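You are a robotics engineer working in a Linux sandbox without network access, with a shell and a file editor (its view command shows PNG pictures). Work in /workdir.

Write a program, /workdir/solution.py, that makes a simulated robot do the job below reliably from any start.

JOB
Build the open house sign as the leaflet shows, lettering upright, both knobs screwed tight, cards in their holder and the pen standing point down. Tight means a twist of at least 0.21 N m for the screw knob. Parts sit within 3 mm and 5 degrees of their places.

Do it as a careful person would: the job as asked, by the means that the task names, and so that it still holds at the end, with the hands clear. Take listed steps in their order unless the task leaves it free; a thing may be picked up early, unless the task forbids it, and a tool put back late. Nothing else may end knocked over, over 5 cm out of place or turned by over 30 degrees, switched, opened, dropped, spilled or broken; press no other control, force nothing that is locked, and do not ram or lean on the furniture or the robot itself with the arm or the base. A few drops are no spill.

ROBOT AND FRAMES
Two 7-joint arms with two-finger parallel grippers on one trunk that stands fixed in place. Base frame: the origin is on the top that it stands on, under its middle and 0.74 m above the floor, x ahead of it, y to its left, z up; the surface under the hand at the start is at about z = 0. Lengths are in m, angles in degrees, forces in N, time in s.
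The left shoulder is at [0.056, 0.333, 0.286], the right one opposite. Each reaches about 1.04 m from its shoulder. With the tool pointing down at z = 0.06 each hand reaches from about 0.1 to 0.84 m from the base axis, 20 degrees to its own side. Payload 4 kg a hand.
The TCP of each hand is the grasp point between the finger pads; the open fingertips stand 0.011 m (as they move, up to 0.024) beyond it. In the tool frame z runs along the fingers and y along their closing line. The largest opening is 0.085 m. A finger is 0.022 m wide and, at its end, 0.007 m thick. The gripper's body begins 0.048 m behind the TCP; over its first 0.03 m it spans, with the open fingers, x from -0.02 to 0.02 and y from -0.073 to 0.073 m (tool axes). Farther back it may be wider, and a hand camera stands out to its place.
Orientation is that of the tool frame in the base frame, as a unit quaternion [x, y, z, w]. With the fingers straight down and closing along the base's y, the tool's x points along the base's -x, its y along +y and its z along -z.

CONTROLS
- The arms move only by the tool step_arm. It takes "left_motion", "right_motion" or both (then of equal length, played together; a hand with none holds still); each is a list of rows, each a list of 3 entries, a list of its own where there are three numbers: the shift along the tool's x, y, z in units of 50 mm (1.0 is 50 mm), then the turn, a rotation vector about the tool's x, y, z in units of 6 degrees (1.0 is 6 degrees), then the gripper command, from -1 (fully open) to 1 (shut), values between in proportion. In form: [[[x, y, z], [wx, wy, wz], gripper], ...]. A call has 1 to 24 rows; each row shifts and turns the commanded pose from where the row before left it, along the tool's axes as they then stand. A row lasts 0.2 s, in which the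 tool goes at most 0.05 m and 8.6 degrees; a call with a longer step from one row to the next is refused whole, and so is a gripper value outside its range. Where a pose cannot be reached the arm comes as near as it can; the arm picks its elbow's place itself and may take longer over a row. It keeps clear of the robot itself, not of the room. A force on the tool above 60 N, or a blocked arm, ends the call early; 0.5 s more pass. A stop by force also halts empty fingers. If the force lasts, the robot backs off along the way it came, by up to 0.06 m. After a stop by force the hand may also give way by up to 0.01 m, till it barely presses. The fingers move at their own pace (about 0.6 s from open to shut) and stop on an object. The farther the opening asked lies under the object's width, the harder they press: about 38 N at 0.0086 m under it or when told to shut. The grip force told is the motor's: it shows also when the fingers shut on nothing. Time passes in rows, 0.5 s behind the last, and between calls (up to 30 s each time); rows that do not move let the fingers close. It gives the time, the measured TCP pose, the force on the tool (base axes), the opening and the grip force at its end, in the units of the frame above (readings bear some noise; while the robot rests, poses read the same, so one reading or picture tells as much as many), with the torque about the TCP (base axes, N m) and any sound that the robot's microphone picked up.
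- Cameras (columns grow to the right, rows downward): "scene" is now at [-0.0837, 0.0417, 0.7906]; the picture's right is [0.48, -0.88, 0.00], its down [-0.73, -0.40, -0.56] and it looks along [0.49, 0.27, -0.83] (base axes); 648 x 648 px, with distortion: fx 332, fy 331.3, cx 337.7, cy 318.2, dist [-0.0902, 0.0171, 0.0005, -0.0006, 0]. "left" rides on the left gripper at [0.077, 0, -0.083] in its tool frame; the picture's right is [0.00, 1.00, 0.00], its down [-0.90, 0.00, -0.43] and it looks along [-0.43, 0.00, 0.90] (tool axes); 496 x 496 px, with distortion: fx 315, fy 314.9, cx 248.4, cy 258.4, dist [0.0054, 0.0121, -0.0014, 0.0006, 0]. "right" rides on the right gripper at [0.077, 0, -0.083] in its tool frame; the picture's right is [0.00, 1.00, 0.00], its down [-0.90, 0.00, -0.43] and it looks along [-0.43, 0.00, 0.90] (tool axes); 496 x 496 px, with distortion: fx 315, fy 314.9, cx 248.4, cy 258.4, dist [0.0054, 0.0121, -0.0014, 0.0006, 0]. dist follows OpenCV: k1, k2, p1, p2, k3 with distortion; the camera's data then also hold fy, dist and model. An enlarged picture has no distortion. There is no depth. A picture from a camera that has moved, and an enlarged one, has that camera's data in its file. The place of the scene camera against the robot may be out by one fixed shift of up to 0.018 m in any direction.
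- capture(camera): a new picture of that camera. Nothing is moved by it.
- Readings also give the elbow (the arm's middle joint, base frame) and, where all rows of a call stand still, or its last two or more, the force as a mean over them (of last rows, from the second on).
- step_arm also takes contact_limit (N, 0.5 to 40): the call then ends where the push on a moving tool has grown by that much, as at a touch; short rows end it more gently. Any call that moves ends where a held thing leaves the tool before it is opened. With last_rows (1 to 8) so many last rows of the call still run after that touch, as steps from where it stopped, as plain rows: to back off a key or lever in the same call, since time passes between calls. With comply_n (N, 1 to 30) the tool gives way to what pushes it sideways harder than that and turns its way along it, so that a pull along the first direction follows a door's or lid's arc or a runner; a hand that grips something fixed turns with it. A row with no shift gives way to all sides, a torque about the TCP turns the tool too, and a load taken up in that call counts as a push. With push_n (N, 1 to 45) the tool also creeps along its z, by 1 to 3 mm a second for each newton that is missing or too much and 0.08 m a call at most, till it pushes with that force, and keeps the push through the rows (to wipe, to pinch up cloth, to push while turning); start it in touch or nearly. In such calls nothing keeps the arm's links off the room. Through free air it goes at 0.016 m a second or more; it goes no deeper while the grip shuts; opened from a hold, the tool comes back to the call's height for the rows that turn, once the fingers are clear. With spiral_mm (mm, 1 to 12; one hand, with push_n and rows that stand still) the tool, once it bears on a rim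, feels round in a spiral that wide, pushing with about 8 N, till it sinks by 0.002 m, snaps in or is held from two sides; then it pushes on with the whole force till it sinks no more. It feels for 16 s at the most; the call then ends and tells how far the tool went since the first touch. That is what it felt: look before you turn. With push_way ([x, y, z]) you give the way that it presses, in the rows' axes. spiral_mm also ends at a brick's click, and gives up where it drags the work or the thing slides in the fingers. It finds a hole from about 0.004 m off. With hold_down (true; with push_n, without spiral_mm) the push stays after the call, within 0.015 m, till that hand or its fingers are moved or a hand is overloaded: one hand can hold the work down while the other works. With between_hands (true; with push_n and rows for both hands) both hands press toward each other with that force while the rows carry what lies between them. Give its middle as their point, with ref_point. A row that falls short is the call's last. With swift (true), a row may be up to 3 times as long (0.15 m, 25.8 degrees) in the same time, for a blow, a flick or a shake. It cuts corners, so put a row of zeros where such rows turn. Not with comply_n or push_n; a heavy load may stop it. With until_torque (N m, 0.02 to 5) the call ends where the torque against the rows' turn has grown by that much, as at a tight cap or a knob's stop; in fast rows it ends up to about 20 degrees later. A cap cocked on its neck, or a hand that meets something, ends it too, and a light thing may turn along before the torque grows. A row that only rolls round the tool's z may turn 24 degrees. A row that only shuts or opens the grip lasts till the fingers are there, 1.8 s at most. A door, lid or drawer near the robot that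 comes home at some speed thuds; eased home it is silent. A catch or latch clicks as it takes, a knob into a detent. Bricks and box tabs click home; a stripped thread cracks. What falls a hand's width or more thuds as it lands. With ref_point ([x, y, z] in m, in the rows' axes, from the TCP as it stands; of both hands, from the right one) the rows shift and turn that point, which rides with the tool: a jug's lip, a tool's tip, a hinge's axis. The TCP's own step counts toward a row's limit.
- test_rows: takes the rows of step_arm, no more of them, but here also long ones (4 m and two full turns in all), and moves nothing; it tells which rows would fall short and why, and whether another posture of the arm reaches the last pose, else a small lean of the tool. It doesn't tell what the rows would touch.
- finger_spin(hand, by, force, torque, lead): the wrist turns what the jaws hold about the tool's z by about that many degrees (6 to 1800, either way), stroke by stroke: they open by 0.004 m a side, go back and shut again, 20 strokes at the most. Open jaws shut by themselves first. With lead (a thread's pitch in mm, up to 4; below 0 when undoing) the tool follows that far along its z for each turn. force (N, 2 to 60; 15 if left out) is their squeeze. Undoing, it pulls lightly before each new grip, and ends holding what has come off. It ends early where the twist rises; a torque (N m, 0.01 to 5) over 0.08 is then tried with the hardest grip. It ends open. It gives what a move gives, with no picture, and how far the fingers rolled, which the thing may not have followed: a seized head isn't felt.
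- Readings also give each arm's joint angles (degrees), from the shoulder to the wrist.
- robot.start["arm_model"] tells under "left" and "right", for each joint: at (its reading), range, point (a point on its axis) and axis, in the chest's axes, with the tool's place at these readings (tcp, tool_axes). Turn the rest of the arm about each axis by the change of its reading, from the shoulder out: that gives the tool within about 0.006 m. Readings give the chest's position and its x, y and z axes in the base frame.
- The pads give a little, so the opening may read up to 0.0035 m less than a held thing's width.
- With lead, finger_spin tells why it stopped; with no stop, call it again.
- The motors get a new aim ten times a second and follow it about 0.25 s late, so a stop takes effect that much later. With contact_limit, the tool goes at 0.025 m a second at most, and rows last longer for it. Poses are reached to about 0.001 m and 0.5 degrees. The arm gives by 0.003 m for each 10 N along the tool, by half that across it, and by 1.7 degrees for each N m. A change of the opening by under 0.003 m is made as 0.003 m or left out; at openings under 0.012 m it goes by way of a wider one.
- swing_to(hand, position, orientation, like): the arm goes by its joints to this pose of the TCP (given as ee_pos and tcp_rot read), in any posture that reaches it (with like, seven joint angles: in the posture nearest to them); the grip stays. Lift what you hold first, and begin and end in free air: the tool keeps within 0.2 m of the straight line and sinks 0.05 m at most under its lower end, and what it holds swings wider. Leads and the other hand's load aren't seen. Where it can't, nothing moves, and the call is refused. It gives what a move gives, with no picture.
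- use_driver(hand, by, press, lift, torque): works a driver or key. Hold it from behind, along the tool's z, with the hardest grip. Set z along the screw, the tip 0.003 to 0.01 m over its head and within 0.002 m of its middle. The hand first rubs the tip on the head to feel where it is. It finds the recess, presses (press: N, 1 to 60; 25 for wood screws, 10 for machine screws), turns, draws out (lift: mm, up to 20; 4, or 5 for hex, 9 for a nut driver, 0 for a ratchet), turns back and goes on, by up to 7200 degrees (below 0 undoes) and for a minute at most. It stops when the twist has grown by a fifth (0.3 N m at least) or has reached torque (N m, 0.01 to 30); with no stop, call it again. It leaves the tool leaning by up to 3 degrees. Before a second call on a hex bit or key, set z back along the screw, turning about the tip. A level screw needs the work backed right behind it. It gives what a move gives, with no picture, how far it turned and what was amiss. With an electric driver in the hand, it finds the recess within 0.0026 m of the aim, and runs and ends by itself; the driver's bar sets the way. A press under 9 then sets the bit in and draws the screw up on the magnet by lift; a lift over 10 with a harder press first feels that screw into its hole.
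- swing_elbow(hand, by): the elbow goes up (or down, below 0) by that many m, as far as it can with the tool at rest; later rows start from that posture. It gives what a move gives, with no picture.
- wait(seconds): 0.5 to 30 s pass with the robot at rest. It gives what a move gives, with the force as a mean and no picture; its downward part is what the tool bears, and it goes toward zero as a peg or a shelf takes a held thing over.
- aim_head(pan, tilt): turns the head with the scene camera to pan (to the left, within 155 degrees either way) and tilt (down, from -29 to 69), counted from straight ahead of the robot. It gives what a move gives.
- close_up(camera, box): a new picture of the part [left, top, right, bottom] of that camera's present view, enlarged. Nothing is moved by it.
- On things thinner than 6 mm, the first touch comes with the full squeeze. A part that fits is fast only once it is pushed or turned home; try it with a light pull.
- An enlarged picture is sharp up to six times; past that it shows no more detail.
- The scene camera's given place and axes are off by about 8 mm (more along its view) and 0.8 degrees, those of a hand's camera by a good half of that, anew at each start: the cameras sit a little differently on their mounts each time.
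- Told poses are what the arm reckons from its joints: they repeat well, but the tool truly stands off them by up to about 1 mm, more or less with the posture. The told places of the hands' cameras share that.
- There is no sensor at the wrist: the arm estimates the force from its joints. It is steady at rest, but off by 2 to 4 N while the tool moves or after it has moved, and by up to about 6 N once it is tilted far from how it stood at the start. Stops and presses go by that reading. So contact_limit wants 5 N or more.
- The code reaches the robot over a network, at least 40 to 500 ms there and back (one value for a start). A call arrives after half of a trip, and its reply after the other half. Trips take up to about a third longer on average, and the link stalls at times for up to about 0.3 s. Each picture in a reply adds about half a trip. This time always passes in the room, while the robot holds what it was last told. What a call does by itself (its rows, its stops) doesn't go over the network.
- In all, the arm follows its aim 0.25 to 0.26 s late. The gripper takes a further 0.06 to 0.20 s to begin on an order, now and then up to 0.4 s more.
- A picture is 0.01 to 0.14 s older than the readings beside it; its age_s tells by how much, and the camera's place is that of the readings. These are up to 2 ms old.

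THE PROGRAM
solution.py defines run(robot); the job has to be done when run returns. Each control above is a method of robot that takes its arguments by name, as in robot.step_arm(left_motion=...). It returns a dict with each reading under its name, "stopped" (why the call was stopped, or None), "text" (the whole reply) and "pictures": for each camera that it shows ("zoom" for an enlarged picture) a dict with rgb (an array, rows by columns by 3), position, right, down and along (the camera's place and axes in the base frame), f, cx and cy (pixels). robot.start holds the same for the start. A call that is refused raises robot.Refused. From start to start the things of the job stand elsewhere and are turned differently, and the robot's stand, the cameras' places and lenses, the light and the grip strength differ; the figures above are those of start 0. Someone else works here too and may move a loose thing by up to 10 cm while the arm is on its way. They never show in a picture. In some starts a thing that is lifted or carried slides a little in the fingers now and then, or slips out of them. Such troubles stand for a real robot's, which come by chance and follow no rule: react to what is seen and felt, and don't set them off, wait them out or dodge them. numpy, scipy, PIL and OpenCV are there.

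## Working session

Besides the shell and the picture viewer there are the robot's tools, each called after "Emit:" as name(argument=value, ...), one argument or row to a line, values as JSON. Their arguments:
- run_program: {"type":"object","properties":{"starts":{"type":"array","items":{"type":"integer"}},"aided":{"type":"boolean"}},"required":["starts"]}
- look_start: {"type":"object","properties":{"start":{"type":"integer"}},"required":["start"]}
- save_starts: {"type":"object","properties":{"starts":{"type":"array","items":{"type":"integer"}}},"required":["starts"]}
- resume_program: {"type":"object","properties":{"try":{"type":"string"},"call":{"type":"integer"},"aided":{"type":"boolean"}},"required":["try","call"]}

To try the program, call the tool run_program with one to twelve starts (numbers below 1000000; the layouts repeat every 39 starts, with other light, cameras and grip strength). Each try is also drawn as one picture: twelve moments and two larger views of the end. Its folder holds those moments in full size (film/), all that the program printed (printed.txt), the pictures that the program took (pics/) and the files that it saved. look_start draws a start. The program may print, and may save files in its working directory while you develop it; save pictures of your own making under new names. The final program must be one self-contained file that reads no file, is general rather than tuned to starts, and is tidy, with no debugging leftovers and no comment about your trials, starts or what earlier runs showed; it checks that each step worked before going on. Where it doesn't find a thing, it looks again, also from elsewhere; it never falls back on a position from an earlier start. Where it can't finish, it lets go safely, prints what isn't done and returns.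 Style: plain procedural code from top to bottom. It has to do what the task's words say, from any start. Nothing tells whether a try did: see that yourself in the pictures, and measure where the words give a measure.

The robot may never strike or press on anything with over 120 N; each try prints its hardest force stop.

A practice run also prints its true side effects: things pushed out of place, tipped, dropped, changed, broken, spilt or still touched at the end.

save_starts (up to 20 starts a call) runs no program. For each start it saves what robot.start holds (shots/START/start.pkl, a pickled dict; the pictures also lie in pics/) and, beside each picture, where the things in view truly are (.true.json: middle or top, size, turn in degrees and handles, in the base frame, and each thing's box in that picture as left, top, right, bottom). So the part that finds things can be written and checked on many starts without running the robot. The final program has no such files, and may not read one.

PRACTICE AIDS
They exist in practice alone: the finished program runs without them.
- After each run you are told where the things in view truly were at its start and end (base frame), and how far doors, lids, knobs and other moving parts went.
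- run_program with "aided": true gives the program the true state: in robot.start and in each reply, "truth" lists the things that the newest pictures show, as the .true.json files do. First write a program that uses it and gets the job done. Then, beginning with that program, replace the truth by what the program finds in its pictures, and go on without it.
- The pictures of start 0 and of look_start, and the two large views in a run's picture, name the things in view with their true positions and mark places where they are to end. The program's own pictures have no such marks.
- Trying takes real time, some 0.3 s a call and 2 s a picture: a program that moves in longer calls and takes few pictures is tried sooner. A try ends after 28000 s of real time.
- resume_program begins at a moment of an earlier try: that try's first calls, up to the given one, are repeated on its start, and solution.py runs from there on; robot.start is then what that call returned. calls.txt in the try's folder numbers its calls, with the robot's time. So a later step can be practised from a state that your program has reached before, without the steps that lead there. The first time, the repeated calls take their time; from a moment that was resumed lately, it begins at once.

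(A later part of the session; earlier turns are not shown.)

```bash
cd /workdir && grep -n "=== bring" runs/033_start286/log.txt | tr '\n' ';'; ./lq 033_start286 400 535 | cut -c1-165 | head -60; ./lq 033_start259 257 330 | cut -c1-165 | head -22
```

```text
77: 65 164.0 === bring first knob;125:128 260.6 === bring second knob;169:184 348.1 === bring first post;192:219 402.5 === bring second post;218:252 454.2 === bring green strip;251:292 516.4 === bring red panel;276:330 569.0 === bring blue strip;300:368 614.8 === bring rail;323:402 657.8 === bring first knob;351:435 893.6 === bring second knob;402:505 1167.8 === bring holder;433:531 1202.7 === bring cards;479:601 1317.5 === bring pen;402 657.8    fit rail pic 401 n 1 sh 0.88 p 0.97 (0.3290 0.3403 0.1872 y90.0 t0.2) err[-1.   0.3  0.2] T[y-90 t0] 
402 657.8 in place rail [-0.4  0.   0.2 -0.   0.2  0. ]
402 657.8 === bring first knob
402 657.8 NOT IN PLACE first knob [  86.3 -221.6 -184.    -0.     0.   148.2]
402 657.8 plan first knob cost 0.2 tool (0.416 0.021 0.047 lean 0 cam -77) grasp [ 0.  0. 39.] w30  to [0.329, 0.438, 0.192] t0 0.2s
406 665.7    fit first knob pic 406 n 1 sh 0.75 p 0.93 (0.4157 0.0214 0.0267 y-121.8 t0.0) err[-0.3  0.4 -0.3] T[y23 t0] 
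406 665.7 plan first knob cost -3.9 tool (0.416 0.021 0.047 lean 0 cam -77) grasp [ 0.  0. 39.] w30  to [0.329, 0.438, 0.192] t0 0.2s
410 672.6 grip 0.000 -> 0.0296 27.3
416 680.0    fit first knob pic 415 n 1 sh 0.39 p 0.89 (0.3286 0.4378 0.2526 y-120.1 t0.5) err[-0.4  0.8  1.6] T[y24 t0] amiss 0.11
416 680.0 load moved [ 0.3  0.1  0.4 -0.   0.6 -0. ] host shift [-0.1  0.  -0.   0.   0.   0. ] w 0.0296
420 688.1 lowered short 6.8 feel [0.  4.5 0. ] off [-4.58 -0.62] (0.325 0.438 0.238 lean 0 cam -75) F [0.0, -0.7, 0.3]
424 693.0 lowered short 5.4 feel [0. 0. 0.] off [ 0.17 -0.16] (0.330 0.438 0.237 lean 1 cam -75) F [-0.2, -0.3, 1.3]
426 695.8 grip 0.039 -> 0.0386 0.1
428 696.7    spin: 940.0 [0.3294, 0.437, 0.2248] [0.16, -0.04, 0.1]
429 769.0    spin: 900.0 [0.327, 0.4377, 0.2223] [0.2, 0.01, -0.01]
430 840.4    stop: finger_spin the twist at the wrist rose to the torque asked for F [-0.3, 0.1, 1.6] w 0.0445
430 840.4    spin: 312.0 [0.3282, 0.4389, 0.2213] [0.03, -0.02, -0.04]
431 879.3    stop: finger_spin the twist at the wrist rose to the torque asked for F [-0.2, -0.1, 1.0] w 0.0445
431 879.3    spin: 3.0 [0.3285, 0.4393, 0.2212] [-0.03, -0.05, -0.03]
435 893.6    fit first knob pic 434 n 1 sh 0.81 p 0.95 (0.3294 0.4380 0.2107 y-135.1 t0.1) err[-0.6  0.   0.7] T[y8 t0] 
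435 893.6 in place first knob [  0.    0.1   0.1  -0.2  -0.  134.9]
435 893.6 === bring second knob
435 893.6 NOT IN PLACE second knob [ 126.1  -61.3 -184.    -0.    -0.   -20.9]
435 893.6 plan second knob cost 0.0 tool (0.455 0.181 0.043 lean 0 cam -51) grasp [ 0.  0. 35.] w30  to [0.329, 0.243, 0.192] t0 0.3s
439 899.5    fit second knob pic 439 n 1 sh 0.77 p 0.94 (0.4555 0.1808 0.0267 y69.1 t0.0) err[-0.5 -0.2 -0.3] T[y84 t0] 
439 899.5 plan second knob cost -4.0 tool (0.456 0.181 0.043 lean 0 cam -51) grasp [ 0.  0. 35.] w30  to [0.329, 0.243, 0.192] t0 0.3s
443 905.7 grip 0.000 -> 0.0296 26.7
449 911.1    fit second knob pic 448 n 1 sh 0.42 p 0.84 (0.3294 0.2427 0.2538 y74.8 t0.3) err[-0.6 -0.3  3.8] T[y90 t1] amiss 0.38
449 911.1 load moved [ 1.2 -0.   0.   0.1  0.2 -0. ] host shift [-0.1  0.1  0.1  0.   0.   0. ] w 0.0296
453 916.6 lowered short 13.2 feel [0.  4.5 0. ] off [-3.39 -2.96] (0.325 0.241 0.240 lean 0 cam -45) F [-1.5, -0.2, -0.3]
453 916.6 TROUBLE in put : the second knob does not catch its stud
455 919.4 PRINT the second knob does not catch its stud; trying again
460 923.7    fit second knob pic 459 n 1 sh 0.86 p 0.92 (0.4544 0.1917 0.0518 y74.8 t1.7) err[ 0.4 -0.3  0.8] T[y90 t1] 
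460 923.7 load moved [-0.7  0.2  3.6 -0.   1.7  0. ] host shift [0. 0. 0. 0. 0. 0.] w 0.0296
464 931.8 lowered short 0.4 feel [0. 0. 0.] off [0.24 0.47] (0.455 0.191 0.047 lean 2 cam -45) F [-0.8, 0.0, 1.7]
465 932.8 grip 0.039 -> 0.0386 0.0
469 935.3    fit second knob pic 468 n 1 sh 0.79 p 0.94 (0.4550 0.1915 0.0267 y74.6 t0.0) err[-0.  -0.5 -0.3] T[y90 t0] 
473 939.9    fit base pic 472 n 1 sh 0.80 p 0.88 (0.2946 0.3402 0.0210 y90.0 t0.0) err[-0.4  0.2  0. ] T[y-90 t0] 
473 939.9 NOT IN PLACE second knob [ 125.6  -51.1 -184.    -0.     0.   -15.4]
473 939.9 plan second knob cost 0.2 tool (0.455 0.192 0.043 lean 0 cam -0) grasp [ 0.  0. 35.] w30  to [0.329, 0.243, 0.192] t0 0.3s
476 945.0    fit second knob pic 476 n 1 sh 0.76 p 0.90 (0.4549 0.1917 0.0267 y74.6 t0.0) err[-0.1 -0.3 -0.3] T[y90 t0] 
476 945.0 plan second knob cost -3.9 tool (0.455 0.192 0.043 lean 0 cam -0) grasp [ 0.  0. 35.] w30  to [0.329, 0.243, 0.192] t0 0.3s
480 951.2 grip 0.000 -> 0.0300 26.9
486 956.7    fit second knob pic 485 n 1 sh 0.50 p 0.82 (0.3304 0.2430 0.2550 y75.2 t0.8) err[-0.6  0.   5. ] T[y90 t0] amiss 0.47
486 956.7 load moved [ 0.4  0.1  0.1 -0.   0.5  0. ] host shift [ 0.6 -0.  -0.1  0.   0.   0. ] w 0.03
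490 962.5 lowered short 9.0 feel [0.  4.5 0. ] off [ 0.63 -3.89] (0.330 0.239 0.236 lean 1 cam 0) F [0.4, 0.4, 1.1]
494 967.1 lowered short 7.5 feel [0. 0. 0.] off [ 0.34 -0.17] (0.330 0.243 0.235 lean 1 cam -0) F [0.1, 1.4, 1.5]
496 969.4 grip 0.039 -> 0.0382 0.1
498 970.7    spin: 870.0 [0.3298, 0.2424, 0.2281] [0.15, -0.01, -0.01]
499 1032.7    spin: 900.0 [0.3292, 0.2433, 0.2249] [0.08, -0.11, -0.02]
500 1104.4    stop: finger_spin the twist at the wrist rose to the torque asked for F [-1.2, -0.9, -1.0] w 0.0445
500 1104.4    spin: 373.0 [0.3295, 0.2425, 0.223] [0.17, -0.2, -0.1]
501 1153.6    stop: finger_spin the twist at the wrist rose to the torque asked for F [-1.3, 0.0, 0.8] w 0.0445
501 1153.6    spin: 1.0 [0.3293, 0.2426, 0.223] [0.05, -0.18, -0.04]
505 1167.8    fit second knob pic 504 n 1 sh 0.81 p 0.92 (0.3295 0.2425 0.2107 y60.0 t0.0) err[-0.5  0.5  0.7] T[y73 t0] 
505 1167.8 in place second knob [  0.1  -0.2   0.1  -0.    0.  -30. ]
505 1167.8 === bring holder
505 1167.8 plan holder cost 6.5 tool (0.208 0.017 0.045 lean 45 cam -36) grasp [  0. -16.  37.] w26  to [0.264, 0.38, 0.029] t8 0.0s
509 1173.5    fit holder pic 509 n 1 sh 0.75 p 0.71 (0.2221 0.0065 0.0221 y142.8 t0.9) err[ 0.1 -0.5  0.1] T[y-37 t0] 
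509 1173.5 plan holder cost 2.2 tool (0.209 0.016 0.045 lean 45 cam -36) grasp [  0. -16.  37.] w26  to [0.264, 0.38, 0.029] t8 0.0s
257 475.3 grip 0.046 -> 0.0464 0.2
261 477.9    fit second knob pic 260 n 3 sh 0.35 p 0.54 (0.3537 -0.0117 0.0147 y-0.3 t90.0) err[-1.3 -2.7 -0.3] T[y90 t90] 
261 477.9 plan second knob cost 2.7 tool (0.350 -0.013 0.047 lean 17 cam -149) grasp [ 0.   2.2 38.9] w30  to [0.355, -0.013, 0.0] t0 0.2s
267 489.0    fit second knob pic 267 n 1 sh 0.37 p 0.81 (0.3557 -0.0089 0.0278 y31.2 t24.3) err[ 0.7  0.1 12.8] T[y90 t90] 
270 490.4    fit second knob pic 269 n 3 sh 0.46 p 0.70 (0.3546 -0.0097 0.0191 y29.9 t153.2) err[-0.4 -0.7  4.1] T[y90 t90] 
279 502.8    fit second knob pic 274 n 1 sh 0.39 p 0.86 (0.3555 -0.0123 0.0187 y90.7 t0.0) err[ 0.5 -3.3  3.7] T[y90 t90] 
283 507.8    fit second knob pic 282 n 1 sh 0.52 p 0.81 (0.3563 -0.0113 0.0186 y100.0 t0.0) err[ 1.3 -2.3  3.6] T[y90 t90] 
283 507.8 spot second knob (0.3563 -0.0113 0.0186 y100.0 t0.0) err[ 1.3 -2.3  3.6] T[y90 t90] 0.1s
290 515.8    fit second knob pic 286 n 3 sh 0.52 p 0.92 (0.3554 -0.0113 0.0197 y0.5 t151.6) err[ 0.4 -2.3  4.7] T[y90 t90] 
290 515.8 plan second knob cost 24.4 tool (0.368 -0.011 0.030 lean 39 cam 1) grasp [ 0.  15.7 15.5] w30  to [0.336, -0.013, 0.015] t90 3.3s
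293 526.9    fit second knob pic 293 n 1 sh 0.48 p 0.91 (0.3556 -0.0112 0.0197 y0.4 t152.0) err[ 0.6 -2.2  4.7] T[y90 t90] 
296 528.3    fit second knob pic 295 n 3 sh 0.54 p 0.94 (0.3566 -0.0114 0.0175 y-0.7 t149.4) err[ 1.6 -2.4  2.5] T[y90 t90] 
296 528.3 plan second knob cost 22.2 tool (0.369 -0.012 0.028 lean 38 cam 1) grasp [ 0.  15.7 15.5] w30  to [0.336, -0.013, 0.015] t90 0.1s
300 534.9 grip 0.000 -> 0.0296 40.9
308 544.9    fit second knob pic 307 n 1 sh 0.40 p 0.79 (0.3511 -0.0120 0.0340 y-0.1 t59.7) err[-2.9  2.  -4. ] T[y154 t14] 
308 544.9 load moved [-14.8  -0.2   8.1   0.   30.1  -0. ] host shift [0. 0. 0. 0. 0. 0.] w 0.0296
312 552.8 lowered short 4.0 feel [0. 0. 0.] off [-0.13 -0.24] (0.367 -0.013 0.040 lean 8 cam 0) F [1.7, -0.1, -1.1]
313 553.9 grip 0.039 -> 0.0384 0.0
317 556.4    fit second knob pic 316 n 3 sh 0.63 p 0.96 (0.3619 -0.0164 0.0147 y-0.1 t90.0) err[-2.1 -1.4 -0.3] T[y122 t73] 
317 556.4 plan second knob cost 6.1 tool (0.374 -0.016 0.030 lean 45 cam 0) grasp [-0.  15.6 30.5] w30  to [0.435, -0.013, 0.0] t0 0.0s
323 567.1    fit second knob pic 323 n 1 sh 0.51 p 0.84 (0.3615 -0.0170 0.0147 y0.3 t90.0) err[-2.5 -2.  -0.3] T[y122 t73] 
323 567.1 plan second knob cost 1.9 tool (0.373 -0.017 0.030 lean 45 cam 0) grasp [-0.  15.6 30.5] w30  to [0.435, -0.013, 0.0] t0 0.0s
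```

```bash
cd /workdir && ls && wc -l src/*.py && cat src/i_job.py
```

```text
a.png
a1.png
a2.png
a3.png
b.png
bs.py
bs.sh
bs2.py
bs3.py
bs4.py
build.sh
c.png
cal.py
cal2.py
cal3.py
cal4.py
col.pkl
col1.py
col2.py
col3.py
d.png
d1.py
d2.py
dd.sh
dev.py
dev_guard.py
devreach.py
devsurvey.py
drops.txt
drops_027.txt
dry.py
e1.py
e2.py
ed.py
endm.py
ev.py
fall.py
final_031.py
hs.py
hs2.py
ink.py
ink2.py
jb.py
jb.txt
lg
lint.py
lq
m1.py
m2.py
m3.py
m4.py
m5.py
m6.py
mont.py
nip.py
o26.py
off.py
pics
pp.py
pt.py
resume.txt
runs
sh.py
shots
sj.py
sl2.py
slips.py
sm.py
solution.py
src
src_021
src_023
src_024
src_026
src_027
src_028
src_031
src_033
start0
sv.py
t1.py
t10.py
t11.py
t12.py
t13.py
t2.py
t20.py
t21.py
t22.py
t23.py
t24.py
t3.py
t4.py
t5.py
t6.py
t7.py
t8.py
t9.py
tab.py
tr.py
v1.py
vs.py
why.py
why2.py
   161 src/a_geom.py
   121 src/b_fit.py
   105 src/c_arm.py
   233 src/d_parts.py
   176 src/e_move.py
   139 src/f_see.py
   407 src/g_find.py
   234 src/h_plan.py
   607 src/i_job.py
  2183 total

# ---------------------------------------------------------------- looking closely

LOOSE = ('first knob', 'second knob', 'holder', 'cards')


def camera_over(spot, height, yaw):
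    """The tool's pose with the camera looking straight down at a spot."""
    return frame([*spot[:2], height]) @ turn(Z, yaw) @ DOWN @ turn(Z, 90) @ inv(MOUNT)


def view_of(target, distance, yaw, slant=0):
    """An easy, clear pose of the tool from which the camera looks at a point, turned and slanted about as asked."""
    options = grid(steps(-180, 165, 15), steps(-40, 40, 10))
    overhead = camera_over(target + 0.12 * distance * X, target[2] + distance, 0)
    tools = np.array([about(target, turn(Z, a) @ turn(Y, b)) @ overhead for a, b in options])
    costs = strain(tools) + (wrap(options[:, 0] - yaw) / 30) ** 2 + ((options[:, 1] - slant) / 15) ** 2
    costs += 20 * hidden(target + 0.015 * Z, (tools @ MOUNT)[:, :3, 3], obstacles())
    costs[clearance(tools, carried_balls(), obstacles()) < 0.025] = np.inf
    if costs.min() == np.inf:
        raise Trouble('there is no place to look from')
    return tools[np.argmin(costs)]


def look_from(tool, points=None):
    travel(tool)
    settle()
    return look('left', points)


def look_around(round_number):
    """Pictures of the whole work area in front of the left arm; each round from other places."""
    turn_by, radius = [(0, 0.36), (20, 0.3), (-20, 0.42)][round_number % 3]
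    views = []
    for bearing, yaw in ((-50, 90), (3, 180), (50, -90)):
        spot = SHOULDER + apply(turn(Z, bearing + turn_by), (radius + 0.04 * (bearing != 3)) * X)
        views.append(look_from(camera_over(spot, 0.55, yaw + turn_by)))
    return views


def calibrate_hand_camera():
    """Finds the mat, the base and the camera's true place on the hand. Gives the pictures of the whole work area."""
    for round_number in range(3):
        lenses['left'] = dict(error=np.eye(4), doubt=0.005, tint=None)
        things['mat']['pose'] = things['base']['pose'] = None
        views = look_around(round_number)
        if not spot('mat', views, SHOULDER + 0.3 * X, 0.3):
            continue
        lenses['left']['tint'] = mat_tint(views)
        by_tint = [dict(view, image=view['tint'][..., :2].copy(), faint=0.1) for view in views]
        calibrate('left', by_tint, ['mat'], 0.007, 0.03, 0.007)
        if (spot('base', views, things['mat']['pose'][:3, 3], 0.35)
                and calibrate('left', views, ['mat', 'base'], 0.003, 0.005, 0.003) > 0.6):
            return views
    raise Trouble('the mat and the base were not found')


def calibrate_head_camera():
    """Finds the head camera's true place from the mat and the base, with the arm out of its way.

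    Gives its picture of the whole work area, and closer ones of the mat's thirds."""
    thirds = [apply(things['mat']['pose'], grid([-0.14, 0.14], [y - 0.12, y + 0.12], [0, 0.1]))
              for y in (-0.24, 0, 0.24)]
    for bearing in (90, 70, 50):
        lenses['scene'] = dict(error=np.eye(4), doubt=0.015, tint=None)
        travel(camera_over(SHOULDER + apply(turn(Z, bearing), 0.42 * X), 0.55, bearing - 140))
        settle()
        views = [look('scene', body_points('mat'), 0.12)] + [look('scene', points, 0.03) for points in thirds]
        lenses['scene']['tint'] = mat_tint(views[:1])
        calibrate_from_afar(views[2])
        if calibrate('scene', views, ['mat', 'base'], 0.015, 0.008, 0) > 0.4:
            lenses['scene']['doubt'] = 0.002
            return views
    raise Trouble('the head camera does not show the base')


def survey():
    """Finds the mat, the base, the cameras' true places, the parts and whatever else stands about."""
    far = calibrate_hand_camera()
    whole, *thirds = calibrate_head_camera()
    for name in list(things)[2:]:
        spot(name, far + [whole], things['mat']['pose'][:3, 3], 0.5)
        note_rack(name)
    near = [look_from(view_of(things['base']['pose'][:3, 3], 0.25, yaw, slant), body_points('base'))
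            for yaw, slant in ((-90, -10), (180, -30), (90, 0))]
    calibrate('left', near + far, ['base'], 0.006, 0.016, 0.003)
    either_way = lookalikes(things['base']['kind'], things['base']['pose'])
    things['base']['pose'] = best_fit('base', either_way, near, [0.003, 0.003, 0, 0, 0, 1], 0.004)['pose']
    for sigma, reach in ((0.005, 0.008), (0.002, 0.004)):
        calibrate('left', near + far, ['base'], sigma, reach, 0.003)
    calibrate('left', near + far, ['mat', 'base'], 0.002, 0.001, 0.002)
    lenses['left']['doubt'] = 0.0015
    standing = ['base'] + [name for name in things if things[name]['rack']]
    for sigma, reach in ((0.008, 0.006), (0.004, 0.002)):
        calibrate('scene', near + far + thirds, standing, sigma, reach, 0.003)
    for name in list(things)[:1:-1]:
        if things[name]['pose'] is None or name in LOOSE:
            locate(name)
    clutter[:] = find_clutter(far)


def note_rack(name):
    """A part that stands upright and was never moved stands in its rack, if its kind has one."""
    thing = things[name]
    if thing['kind']['rack'] and not thing['moved'] and thing['pose'] is not None and thing['pose'][2, 2] > 0.9999:
        if len(thing['kind']['bare']) and thing['pose'][:3, 0] @ things['base']['pose'][:3, 0] < 0:
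            thing['pose'] = thing['pose'] @ turn(Z, 180)
        thing['rack'] = placed(thing['pose'], thing['kind']['rack'])
        sunk = max(S[2, 3] + half[2] for S, half in thing['rack']) - body_points(name)[:, 2].min()
        thing['homes'] = [make_place(thing['pose'] @ stand, sunk, give=3) for stand in thing['kind']['stands']]


def look_at(name, distance, aside):
    """Goes to where the camera has a good view of a thing, as far as its place is known."""
    at = middle_of(name)
    travel(view_of(at, distance + norm(things[name]['kind']['outline'][1]), heading(at - SHOULDER) + 180 + aside, -25))


def measure(name):
    """Measures a thing from two sides, once more if it lies well off the camera's aim. Tells whether it was seen."""
    thing = things[name]
    for _ in range(2):
        aimed, thing['sure'] = middle_of(name), False
        side = 40 * np.sign(wrap(heading(hand['aim'][:3, 0]) - heading(aimed - SHOULDER)))
        look_at(name, 0.22, side)
        settle()
        first = look('left', body_points(name), 0.04)
        look_at(name, 0.22, -side)
        if not inspect(name, [first]) or norm(middle_of(name) - aimed) < 0.03:
            break
    return thing['sure']


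def locate(name):
    """Measures a thing. If it is not where it was thought to be, looks round there, then everywhere."""
    thing, shunned = things[name], []
    move([raised(hand['aim'], 0.1)], pace=0.03)
    for attempt in range(6):
        if thing['pose'] is not None:
            if measure(name):
                return
            at = middle_of(name)
            shunned = [solid(at - 0.03, at + 0.03)] * (attempt in (2, 4))
        if attempt == 0 and thing['pose'] is not None:
            look_at(name, 0.4, 0)
            spot(name, both_views(at[None], 0.25), at, 0.2)
        elif attempt < 5:
            views = look_around(attempt) + [look('scene', body_points('mat'), 0.12)]
            spot(name, views, things['mat']['pose'][:3, 3], 0.55, shunned)
    raise NotFound('the %s was not found' % name)


def both_views(points, margin):
    settle()
    return [look(camera, points, margin) for camera in ('left', 'scene')]


def convincing(found):
    return found['share'] > 0.5 and found['share'] + found['paint'] > 0.85


def inspect(name, earlier=()):
    """Measures a thing with both cameras from where the hand is now. Tells whether it was seen."""
    thing = things[name]
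    views = [*earlier, *both_views(body_points(name), 0.012 if thing['sure'] else 0.04)]
    loose = thing['moved'] or not thing['rack'] or thing['pose'][2, 2] < 0.9999
    found = judge(name, [thing['pose']], views, loose)
    if not thing['sure'] or found['share'] < 0.7 or not convincing(found):
        loose = loose or not convincing(found)
        other = judge(name, candidates(name, views, loose), views, loose)
        found = other if other['score'] > found['score'] + 0.06 * thing['sure'] else found
    if loose and 0.35 < found['share'] < 0.7:
        other = judge(name, lookalikes(thing['kind'], found['pose']), views, loose)
        found = other if other['score'] > found['score'] + 0.03 else found
    thing['sure'] = convincing(found)
    if thing['sure']:
        thing['pose'] = found['pose']
        note_rack(name)
    return thing['sure']


def confirm(name):
    """Checks with the hand's camera that a thing is still where it was measured, and trims that place."""
    thing = things[name]
    settle()
    found = fit_thing(name, thing['pose'], [look('left', body_points(name))], [0.001, 0.001, 0, 0, 0, 1], 0.003)
    thing['sure'] = convincing(found)
    if thing['sure']:
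        thing['pose'] = found['pose']
    return thing['sure']


def measure_load(hosts=()):
    """Measures how the part sits in the fingers. Gives the shift and turn by which its hosts look to be off."""
    name, within = hand['load']
    thing = things[name]
    thing['pose'] = hand['aim'] @ within
    views = both_views(np.vstack([body_points(name), body_points(name) - 0.03 * Z * bool(hosts)]), 0.015)
    check_load()
    tool, sigma = views[0]['told'] @ inv(MOUNT), [0.002, 0.0004, 0.002, 0.4, 2, 0.4]
    thing['pose'] = tool @ within
    found = fit_thing(name, thing['pose'], views, sigma, 0.003, tool, hosts)
    if found['share'] < 0.7:
        pads, pitch = tool @ frame(0.012 * Z), min(np.degrees(0.004 / thing['kind']['outline'][1].max()), 10)
        thing['pose'] = tool @ thing['gripped']
        for slips in (grid([-0.006, 0, 0.006], [0], [0, 0.006, 0.012, 0.018], [0], [-20, -10, 0, 10, 20], [0]),
                      grid([-0.003, 0, 0.003], [0], [-0.003, 0, 0.003], [0], [-pitch, 0, pitch], [0])):
            guesses = [pads @ nudge(slip) @ inv(pads) @ thing['pose'] for slip in slips]
            thing['pose'] = best_fit(name, guesses, views, sigma, 0.004, tool)['pose']
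        other = fit_thing(name, thing['pose'], views, sigma, 0.002, tool, hosts)
        found = other if other['score'] > found['score'] + 0.08 else found
    if hosts:
        slides = [found['pose'] @ frame(slide) for slide in thing['kind']['slides'] if 0 < norm(slide) < 0.013]
        slid = best_fit(name, slides, views, sigma, 0.002, tool)['pose']
        other = fit_thing(name, slid, views, sigma, 0.002, tool, hosts)
        found = other if other['score'] > found['score'] + 0.04 and other['found'] > found['found'] else found
    if found['share'] > 0.4:
        hand['load'] = name, inv(tool) @ found['pose']
    thing['pose'] = tool @ hand['load'][1]
    if found['amiss'] > 0.7:
        raise Trouble('the %s is not where it was' % ' or the '.join(hosts))
    if not hosts:
        return np.eye(4)
    spots = np.array([things[host]['pose'][:3, 3] for host in hosts])
    lines = [each[-1] - each[0] for each in (spots, spots + found['shifts'])]
    return shifted(about(spots.mean(0), turn(Z, heading(lines[1]) - heading(lines[0]))), found['shifts'].mean(0))


# ---------------------------------------------------------------- taking and placing

TWIST, PITCH = 0.29, 1.25  # N m, mm
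KNOB_GRIP = 0.033
WIDTH_DOUBT = 0.0035
FEELS = 0.0012 * np.array([0 * X, 0 * X, X, -X, Y, -Y, X + Y, -X - Y, X - Y, Y - X, 2 * X, -2 * X])


def still_held():
    return grip_width() > 0.4 * things[hand['load'][0]]['width']


def check_load():
    if not still_held():
        raise Trouble('the %s has slipped out of the fingers' % hand['load'][0])


def hover_over(name, tool, width):
    """The tool's pose raised until the fingers are well above a part."""
    lowest = apply(tool, balls_at(width)[:, :3])[:, 2].min()
    return shifted(tool, Z * (body_points(name)[:, 2].max() + 0.028 - lowest))


def approach(name, goals):
    """Goes over a part and measures it from there. Gives the plan for gripping it."""
    onward, seen = goal_costs(name, goals), False
    for attempt in range(6):
        plan = plan_move(name, goals, onward)
        clear = backed_off(plan['tool'], plan['start']['way'][-1])
        hover = backed_off(clear, max(hover_over(name, clear, plan['width'])[2, 3] - clear[2, 3], 0) * Z)
        off = offset(inv(hand['aim']) @ hover)
        hand['opening'] = plan['opening']
        if seen and norm(off[:3]) < 0.025 and norm(off[3:]) < 16:
            move([hover])
            return plan
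        travel(hover)
        before = middle_of(name)
        change = norm(middle_of(name) - before) if confirm(name) or inspect(name) else np.inf
        if change < 0.0015 and attempt > 1:
            return plan
        seen = change < 0.005
        if not seen:
            locate(name)
    raise Trouble('the %s could not be measured' % name)


def take(name, goals):
    """Grips a part and lifts it. Gives the place where it is to go."""
    thing, plan = things[name], approach(name, goals)
    way = [backed_off(plan['tool'], shift) for shift in plan['start']['way']]
    hand['way out'] = way[1:]
    move(way[:0:-1])
    follow(way[:1], contact_limit=10)
    if norm(hand['aim'][:3, 3] - plan['tool'][:3, 3]) > 0.002:
        raise Trouble('the fingers met something on the way to the ' + name)
    thing.update(width=plan['width'], moved=True, gripped=inv(plan['tool']) @ plan['start']['pose'])
    if not -WIDTH_DOUBT < set_opening(0) - plan['width'] < WIDTH_DOUBT + 0.008 * plan['askew']:
        set_opening(plan['opening'])
        raise Trouble('the %s is not rightly between the fingers' % name)
    hand['load'] = name, thing['gripped']
    move(way[1:], pace=0.015)
    hand['way out'] = []
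    return plan['place']


def push_clear(name, goals):
    """Pushes a part that the fingers cannot get round to where it has more room."""
    thing, (first, last, after) = things[name], plan_push(name, goals)
    hand['opening'] = 0
    travel(hover_over(name, first, 0))
    thing.update(moved=True, sure=False, pushes=thing['pushes'] + 1)
    hand['way out'] = [hand['aim']]
    move([first], contact_limit=8)
    hand['way out'] = []
    if not follow([last], contact_limit=12):
        thing['pose'] = after
    back = shifted(hand['aim'], 0.004 * unit((first - last)[:3, 3]))
    move([back, shifted(back, 0.06 * Z)], pace=0.02)


def holding_at(pose):
    return pose @ inv(hand['load'][1])


def lower_into(place, seat, feel):
    """Lines the part up just over its seat, aside by feel (in the tool's axes), and lowers it.

    Gives how far short of the seat it stopped; the whole entry if one of its ends was held back."""
    entry, seat = place['entry'], shifted(seat, hand['aim'][:3, :3] @ feel * [1, 1, 0])
    above = holding_at(shifted(seat, (entry + 0.004) * Z))
    height = max(hand['aim'][2, 3], above[2, 3] + 0.002)
    move([raised(hand['aim'], height), raised(above, height), above], pace=0.01)
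    settle()
    seat = shifted(seat, np.clip(above[:3, 3] - tool_pose()[:3, 3], -0.002, 0.002) * [1, 1, 0])
    before = hand['load'][1]
    for left in [entry - 0.036, -0.003] if entry > 0.04 else [-0.003]:
        stopped = follow([shifted(seat, left * Z) @ inv(before)], contact_limit=7)
        check_load()
        if len(place['hosts']) > 1 or place['hosts'] and norm((seat - holding_at(seat))[:2, 3]) > 0.025:
            measure_load()
            if norm(offset(inv(before) @ hand['load'][1])[3:]) > 2.5:
                return entry
        if stopped:
            break
    return (tool_pose() @ before)[2, 3] - seat[2, 3]


def start_on_thread(name, place, seat):
    """Feels the top of the stud, seeks the spot where the knob sinks below that, and gives it a first twist."""
    top = lower_into(place, seat, 0.0045 * Y)
    if abs(top - place['entry']) > 0.004 or not any(lower_into(place, seat, feel) < top - 0.0011 for feel in FEELS):
        raise Trouble('the %s does not catch its stud' % name)
    follow([about(apply(hand['aim'], hand['load'][1][:3, 3]), turn(Z, -20)) @ hand['aim']], push_n=5)
    hand['aim'] = tool_pose()


def lower_by_touch():
    lowest = apply(hand['aim'], balls_at(grip_width())[:, :3])[:, 2].min()
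    follow([shifted(hand['aim'], -lowest * Z)], contact_limit=6)


def put(name, place):
    """Carries the part to a place, lines it up and lowers it until it is seated, or has started on its thread."""
    way, entry = place['way'], place['entry']
    travel(holding_at(shifted(place['pose'], way[-1] + 0.015 * Z * (not entry))))
    hand['way out'] = [holding_at(shifted(place['pose'], shift)) for shift in way[1:]]
    if len(way) > 2:
        move(hand['way out'][:1], pace=0.015)
    for feel, share in zip(FEELS, steps(0.3, 0.45, 0.03)):
        correction, seat = measure_load(place['hosts']), leaning_place(place)
        if seat is None:
            if entry:
                raise Trouble('the %s has slid too far in the fingers' % name)
            return lower_by_touch()
        if place['axial']:
            return start_on_thread(name, place, correction @ seat)
        if lower_into(place, correction @ seat, feel) < np.clip(share * entry, 0.0022, 0.006) or not entry:
            return
        move([raised(hand['aim'], holding_at(shifted(seat, way[1]))[2, 3])], pace=0.015)
    raise Trouble('the %s does not go in' % name)


def release():
    name, within = hand['load']
    things[name].update(pose=tool_pose() @ within, sure=True)
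    set_opening(max(things[name]['width'], grip_width()) + RELEASE_PLAY)
    hand['load'] = None


def withdraw(name, way=(0 * Z,)):
    """Takes the open fingers off a part, along a place's way."""
    path = [shifted(hand['aim'], shift) for shift in way]
    top = hover_over(name, path[-1], things[name]['width'])[2, 3]
    hand['way out'] = path + [raised(path[-1], top)]
    move(hand['way out'], pace=0.02)
    hand['way out'] = []


def set_down(name):
    """Puts the held part back in its rack, or on a free spot."""
    thing = things[name]
    place = place_for_load(thing['homes']) or place_for_load(resting_places(name, thing['kind']['rests']))
    if place is None:
        raise Trouble('the %s cannot be put down as it is held' % name)
    put(name, place)
    release()
    withdraw(name, place['way'])
    inspect(name)


def on_stud(name, goals):
    pose = things[name]['pose']
    offs = [pose[:3, 3] - goal['pose'][:3, 3] for goal in goals if goal['axial']]
    return pose[2, 2] > 0.98 and any(norm(off[:2]) < 0.004 and -0.003 < off[2] < 0.0115 for off in offs)


def screw_tight(name):
    """Grips a knob that stands on its stud from straight above, and turns it until it holds the twist twice running."""
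    thing = things[name]
    head = frame(thing['pose'][:3, 3] + KNOB_GRIP * Z) @ turn(Z, heading(hand['aim'][:3, 0]))
    tools = head @ np.array(ALL_ROUND) @ DOWN
    tool = tools[np.argmin(strain(tools) + norm(tools[:, :3, 0] - hand['aim'][:3, 0]))]
    hand['opening'] = thing['width'] + PICK_PLAY
    if norm(tool[:3, 3] - hand['aim'][:3, 3]) > 0.02:
        travel(hover_over(name, tool, thing['width']))
    hand['way out'] = [hover_over(name, tool, thing['width'])]
    if follow([tool], contact_limit=10):
        raise Trouble('the fingers met something on the way to the ' + name)
    reached = False
    for _ in range(8):
        spun = hand['robot'].finger_spin(hand='left', by=90 if reached else 1800, force=15, torque=TWIST, lead=PITCH)
        hand['readings'] = spun
        sunk, hand['aim'] = hand['aim'][2, 3] - tool_pose()[2, 3], tool_pose()
        thing['pose'][2, 3] = hand['aim'][2, 3] - KNOB_GRIP
        before, reached = reached, 'torque asked' in (spun['stopped'] or '')
        if before and reached:
            thing['tight'] = True
            return
        if spun['fingers rolled'] > 600 and sunk < 0.0008:
            break
    raise Trouble('the %s does not get tight' % name)


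def in_place(name, goals):
    """Whether a part sits at one of the goals. One that is screwed on has to be tight, and its stud centres it."""
    thing, kind, pose = things[name], things[name]['kind'], things[name]['pose']
    for goal in (goal for goal in goals if not goal['cost']):
        for twin in kind['twins']:
            there = goal['pose'] @ twin
            spin = offset(inv(there) @ pose)[3:]
            turned = angle(pose[:3, 2], there[:3, 2]) if kind['twins'] is ALL_ROUND else norm(spin)
            off = apply(pose, kind['middle']) - apply(there, kind['middle'])
            if norm(off * ([0.5, 0.5, 1] if goal['axial'] else 1)) < 0.0028 and turned < 4.5:
                return thing['tight'] or not goal['axial']
    return False


def recover(name):
    """After a trouble: notes a part that is lost or a grasp that failed, and gets the hand back out into free air."""
    settle()
    hand['aim'] = tool_pose()
    thing, grasps = things[name], things[name]['kind']['grasps']
    if hand['load'] and not still_held():
        thing['pose'] = hand['aim'] @ hand['load'][1]
        thing['pose'][2, 3] -= body_points(name)[:, 2].min() - MAT_TOP
        hand['load'], thing['lost'] = None, True
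    elif thing['grasp']:
        thing['doubts'] += 3.0 * (norm((grasps - grasps[thing['grasp']]).reshape(-1, 16)) < 0.3)
    thing.update(sure=False, grasp=[])
    ahead = [pose for pose in hand['way out'] if pose[2, 3] > hand['aim'][2, 3]]
    hand['way out'] = []
    if ahead:
        follow([raised(hand['aim'], ahead[0][2, 3])] + ahead[1:], pace=0.015, contact_limit=15)


def find_sign_again():
    """Looks whether the base is still where it was; if not, finds it anew, with all that is built on it."""
    before = things['base']['pose']
    look_at('base', 0.26, 0)
    views = both_views(body_points('base'), 0.06)
    if fit_thing('base', before, views, [0.0005, 0.0005, 0, 0, 0, 0.2], 0.001)['share'] > 0.55:
        return
    if not spot('base', views, before[:3, 3], 0.12) or calibrate('left', views[:1], ['base'], 0, 0.003, 0.003) < 0.55:
        things['base']['pose'] = before
    for thing in things.values():
        if thing['done']:
            thing['pose'] = things['base']['pose'] @ inv(before) @ thing['pose']


def check_placed(name):
    """Looks at a part that has just been put down; at a standing post from the side where its groove should be."""
    pose = things[name]['pose']
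    if things[name]['kind']['groove'] and pose[2, 2] > 0.9:
        travel(view_of(apply(pose, 0.11 * Z), 0.22, heading(pose[:3, 1]) + 180, -30))
    inspect(name)


def advance(name, goals):
    """Takes a part one step toward its goals: out of a corner, to a rest, to a goal, or down its stud."""
    if not on_stud(name, goals):
        try:
            place = take(name, goals)
        except NoGrip:
            if things[name]['pushes'] == 4:
                raise
            return push_clear(name, goals)
        put(name, place_for_load([place]) or place)
        release()
        if not place['axial']:
            withdraw(name, place['way'])
            return check_placed(name)
    screw_tight(name)
    withdraw(name)
    check_placed(name)


def bring(name, goals_of, done):
    """Brings a part to one of its goals, by way of rests if need be, until it is seen to be done."""
    last_trouble = None
    for _ in range(12):
        try:
            if hand['load']:
                set_down(name)
                find_sign_again()
            if not things[name]['sure']:
                locate(name)
            goals = things[name]['goals'] = goals_of(name)
            if done(name, goals):
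                return
            advance(name, goals)
        except Trouble as trouble:
            recover(name)
            if type(trouble) is type(last_trouble) is not Trouble:
                raise
            print('%s; trying again' % trouble)
            last_trouble = trouble
    raise Trouble('the %s is not in its place' % name)


def give_up():
    """Puts down whatever the hand still holds: properly if it can, else straight down until it touches."""
    name = hand['load'][0]
    try:
        set_down(name)
    except Trouble:
        recover(name)
    if hand['load']:
        lower_by_touch()
        release()


# ---------------------------------------------------------------- the job

ORDER = ['first post', 'second post', 'green strip', 'red panel', 'blue strip', 'rail',
         'first knob', 'second knob', 'holder', 'cards', 'pen']


def goals_for(name):
    """Where a part belongs, going by the parts that are already in the sign."""
    base = things['base']['pose']
    posts = ('first post', 'second post')
    if name in posts:
        seats = [base @ frame([POST_X, -POST_Y, 0]), base @ frame([POST_X, POST_Y, 0]) @ turn(Z, 180)]
        other = things[posts[name == posts[0]]]['pose']
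        return [make_place(seat, 0.018, ['base'], give=2) for seat in seats if norm(seat[:3, 3] - other[:3, 3]) > 0.02]
    tops = [apply(things[post]['pose'], POST_HEIGHT * Z) for post in posts]
    if name.endswith('knob'):
        other = things['second knob' if name == 'first knob' else 'first knob']['pose']
        return [make_place(frame([*top[:2], base[2, 3] + POST_HEIGHT + 0.01]), 0.009, [post], give=2, axial=True)
                for post, top in zip(posts, tops) if norm(top - other[:3, 3]) > 0.03]
    if name == 'pen':
        return [make_place(base @ frame(PEN_HOLE), 0.018, ['base'], give=2)]
    if name in ('holder', 'cards'):
        seat, aside = base @ frame(RECESS), -0.02 * base[:3, 0]
        if name == 'holder':
            leaning = seat @ frame([-0.0003, 0, 0.0018]) @ turn(Y, -8)
            return [make_place(pose, 0.007, ['base'], aside, cost, 3) for pose, cost in ((seat, 0), (leaning, 0.5))]
        seat = frame([*apply(things['holder']['pose'], 0.028 * Z)[:2], seat[2, 3] + 0.004], base[:3, :3])
        return [make_place(seat @ turn(Y, -lean), 0.024, ['holder'], aside, 0.2 * lean ** 2, 3) for lean in (0, 2.5, 5)]
    height = {'green strip': 0, 'red panel': 0.03, 'blue strip': 0.116, 'rail': POST_HEIGHT}[name]
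    line = (tops[1] - tops[0]) * np.sign((tops[1] - tops[0]) @ base[:3, 1])
    seat = frame([*np.mean(tops, 0)[:2], base[2, 3] + height]) @ turn(Z, heading(line) - 90)
    return [make_place(seat, STUD_TOP - height, posts, give=1.2 if name == 'red panel' else 2.5)]


def stand_knobs_up():
    """Stands the knobs on their feet while there is still room to get at them from the side."""
    for name in ('first knob', 'second knob'):
        try:
            bring(name, lambda knob: resting_places(knob, UPRIGHT), lambda knob, _: things[knob]['pose'][2, 2] > 0.98)
        except NoGrip:
            print('The %s is left lying until there is more room.' % name)


def build():
    for name in ORDER:
        if not things[name]['done']:
            bring(name, goals_for, in_place)
            things[name]['done'] = True


def run(robot):
    hand.update(robot=robot, readings=robot.start, opening=WIDEST, load=None)
    hand['aim'], hand['way out'] = tool_pose(), []
    for name, kind in make_kit().items():
        things[name] = dict(kind=kind, pose=None, rack=[], homes=[], goals=[], grasp=[], doubts=0.0, pushes=0,
                            sure=False, moved=False, lost=False, tight=False, done=False)
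    try:
        park_right_arm()
        move([raised(hand['aim'], 0.42)])
        survey()
        stand_knobs_up()
        build()
    except (Trouble, robot.Refused) as trouble:
        left = [name for name in ORDER if not things[name]['done']]
        print('Stopped: %s. Not in place: %s.' % (trouble, ', '.join(left)))
    if hand['load']:
        give_up()
    follow([lifted(hand['aim'], 0.38)], contact_limit=20)
```

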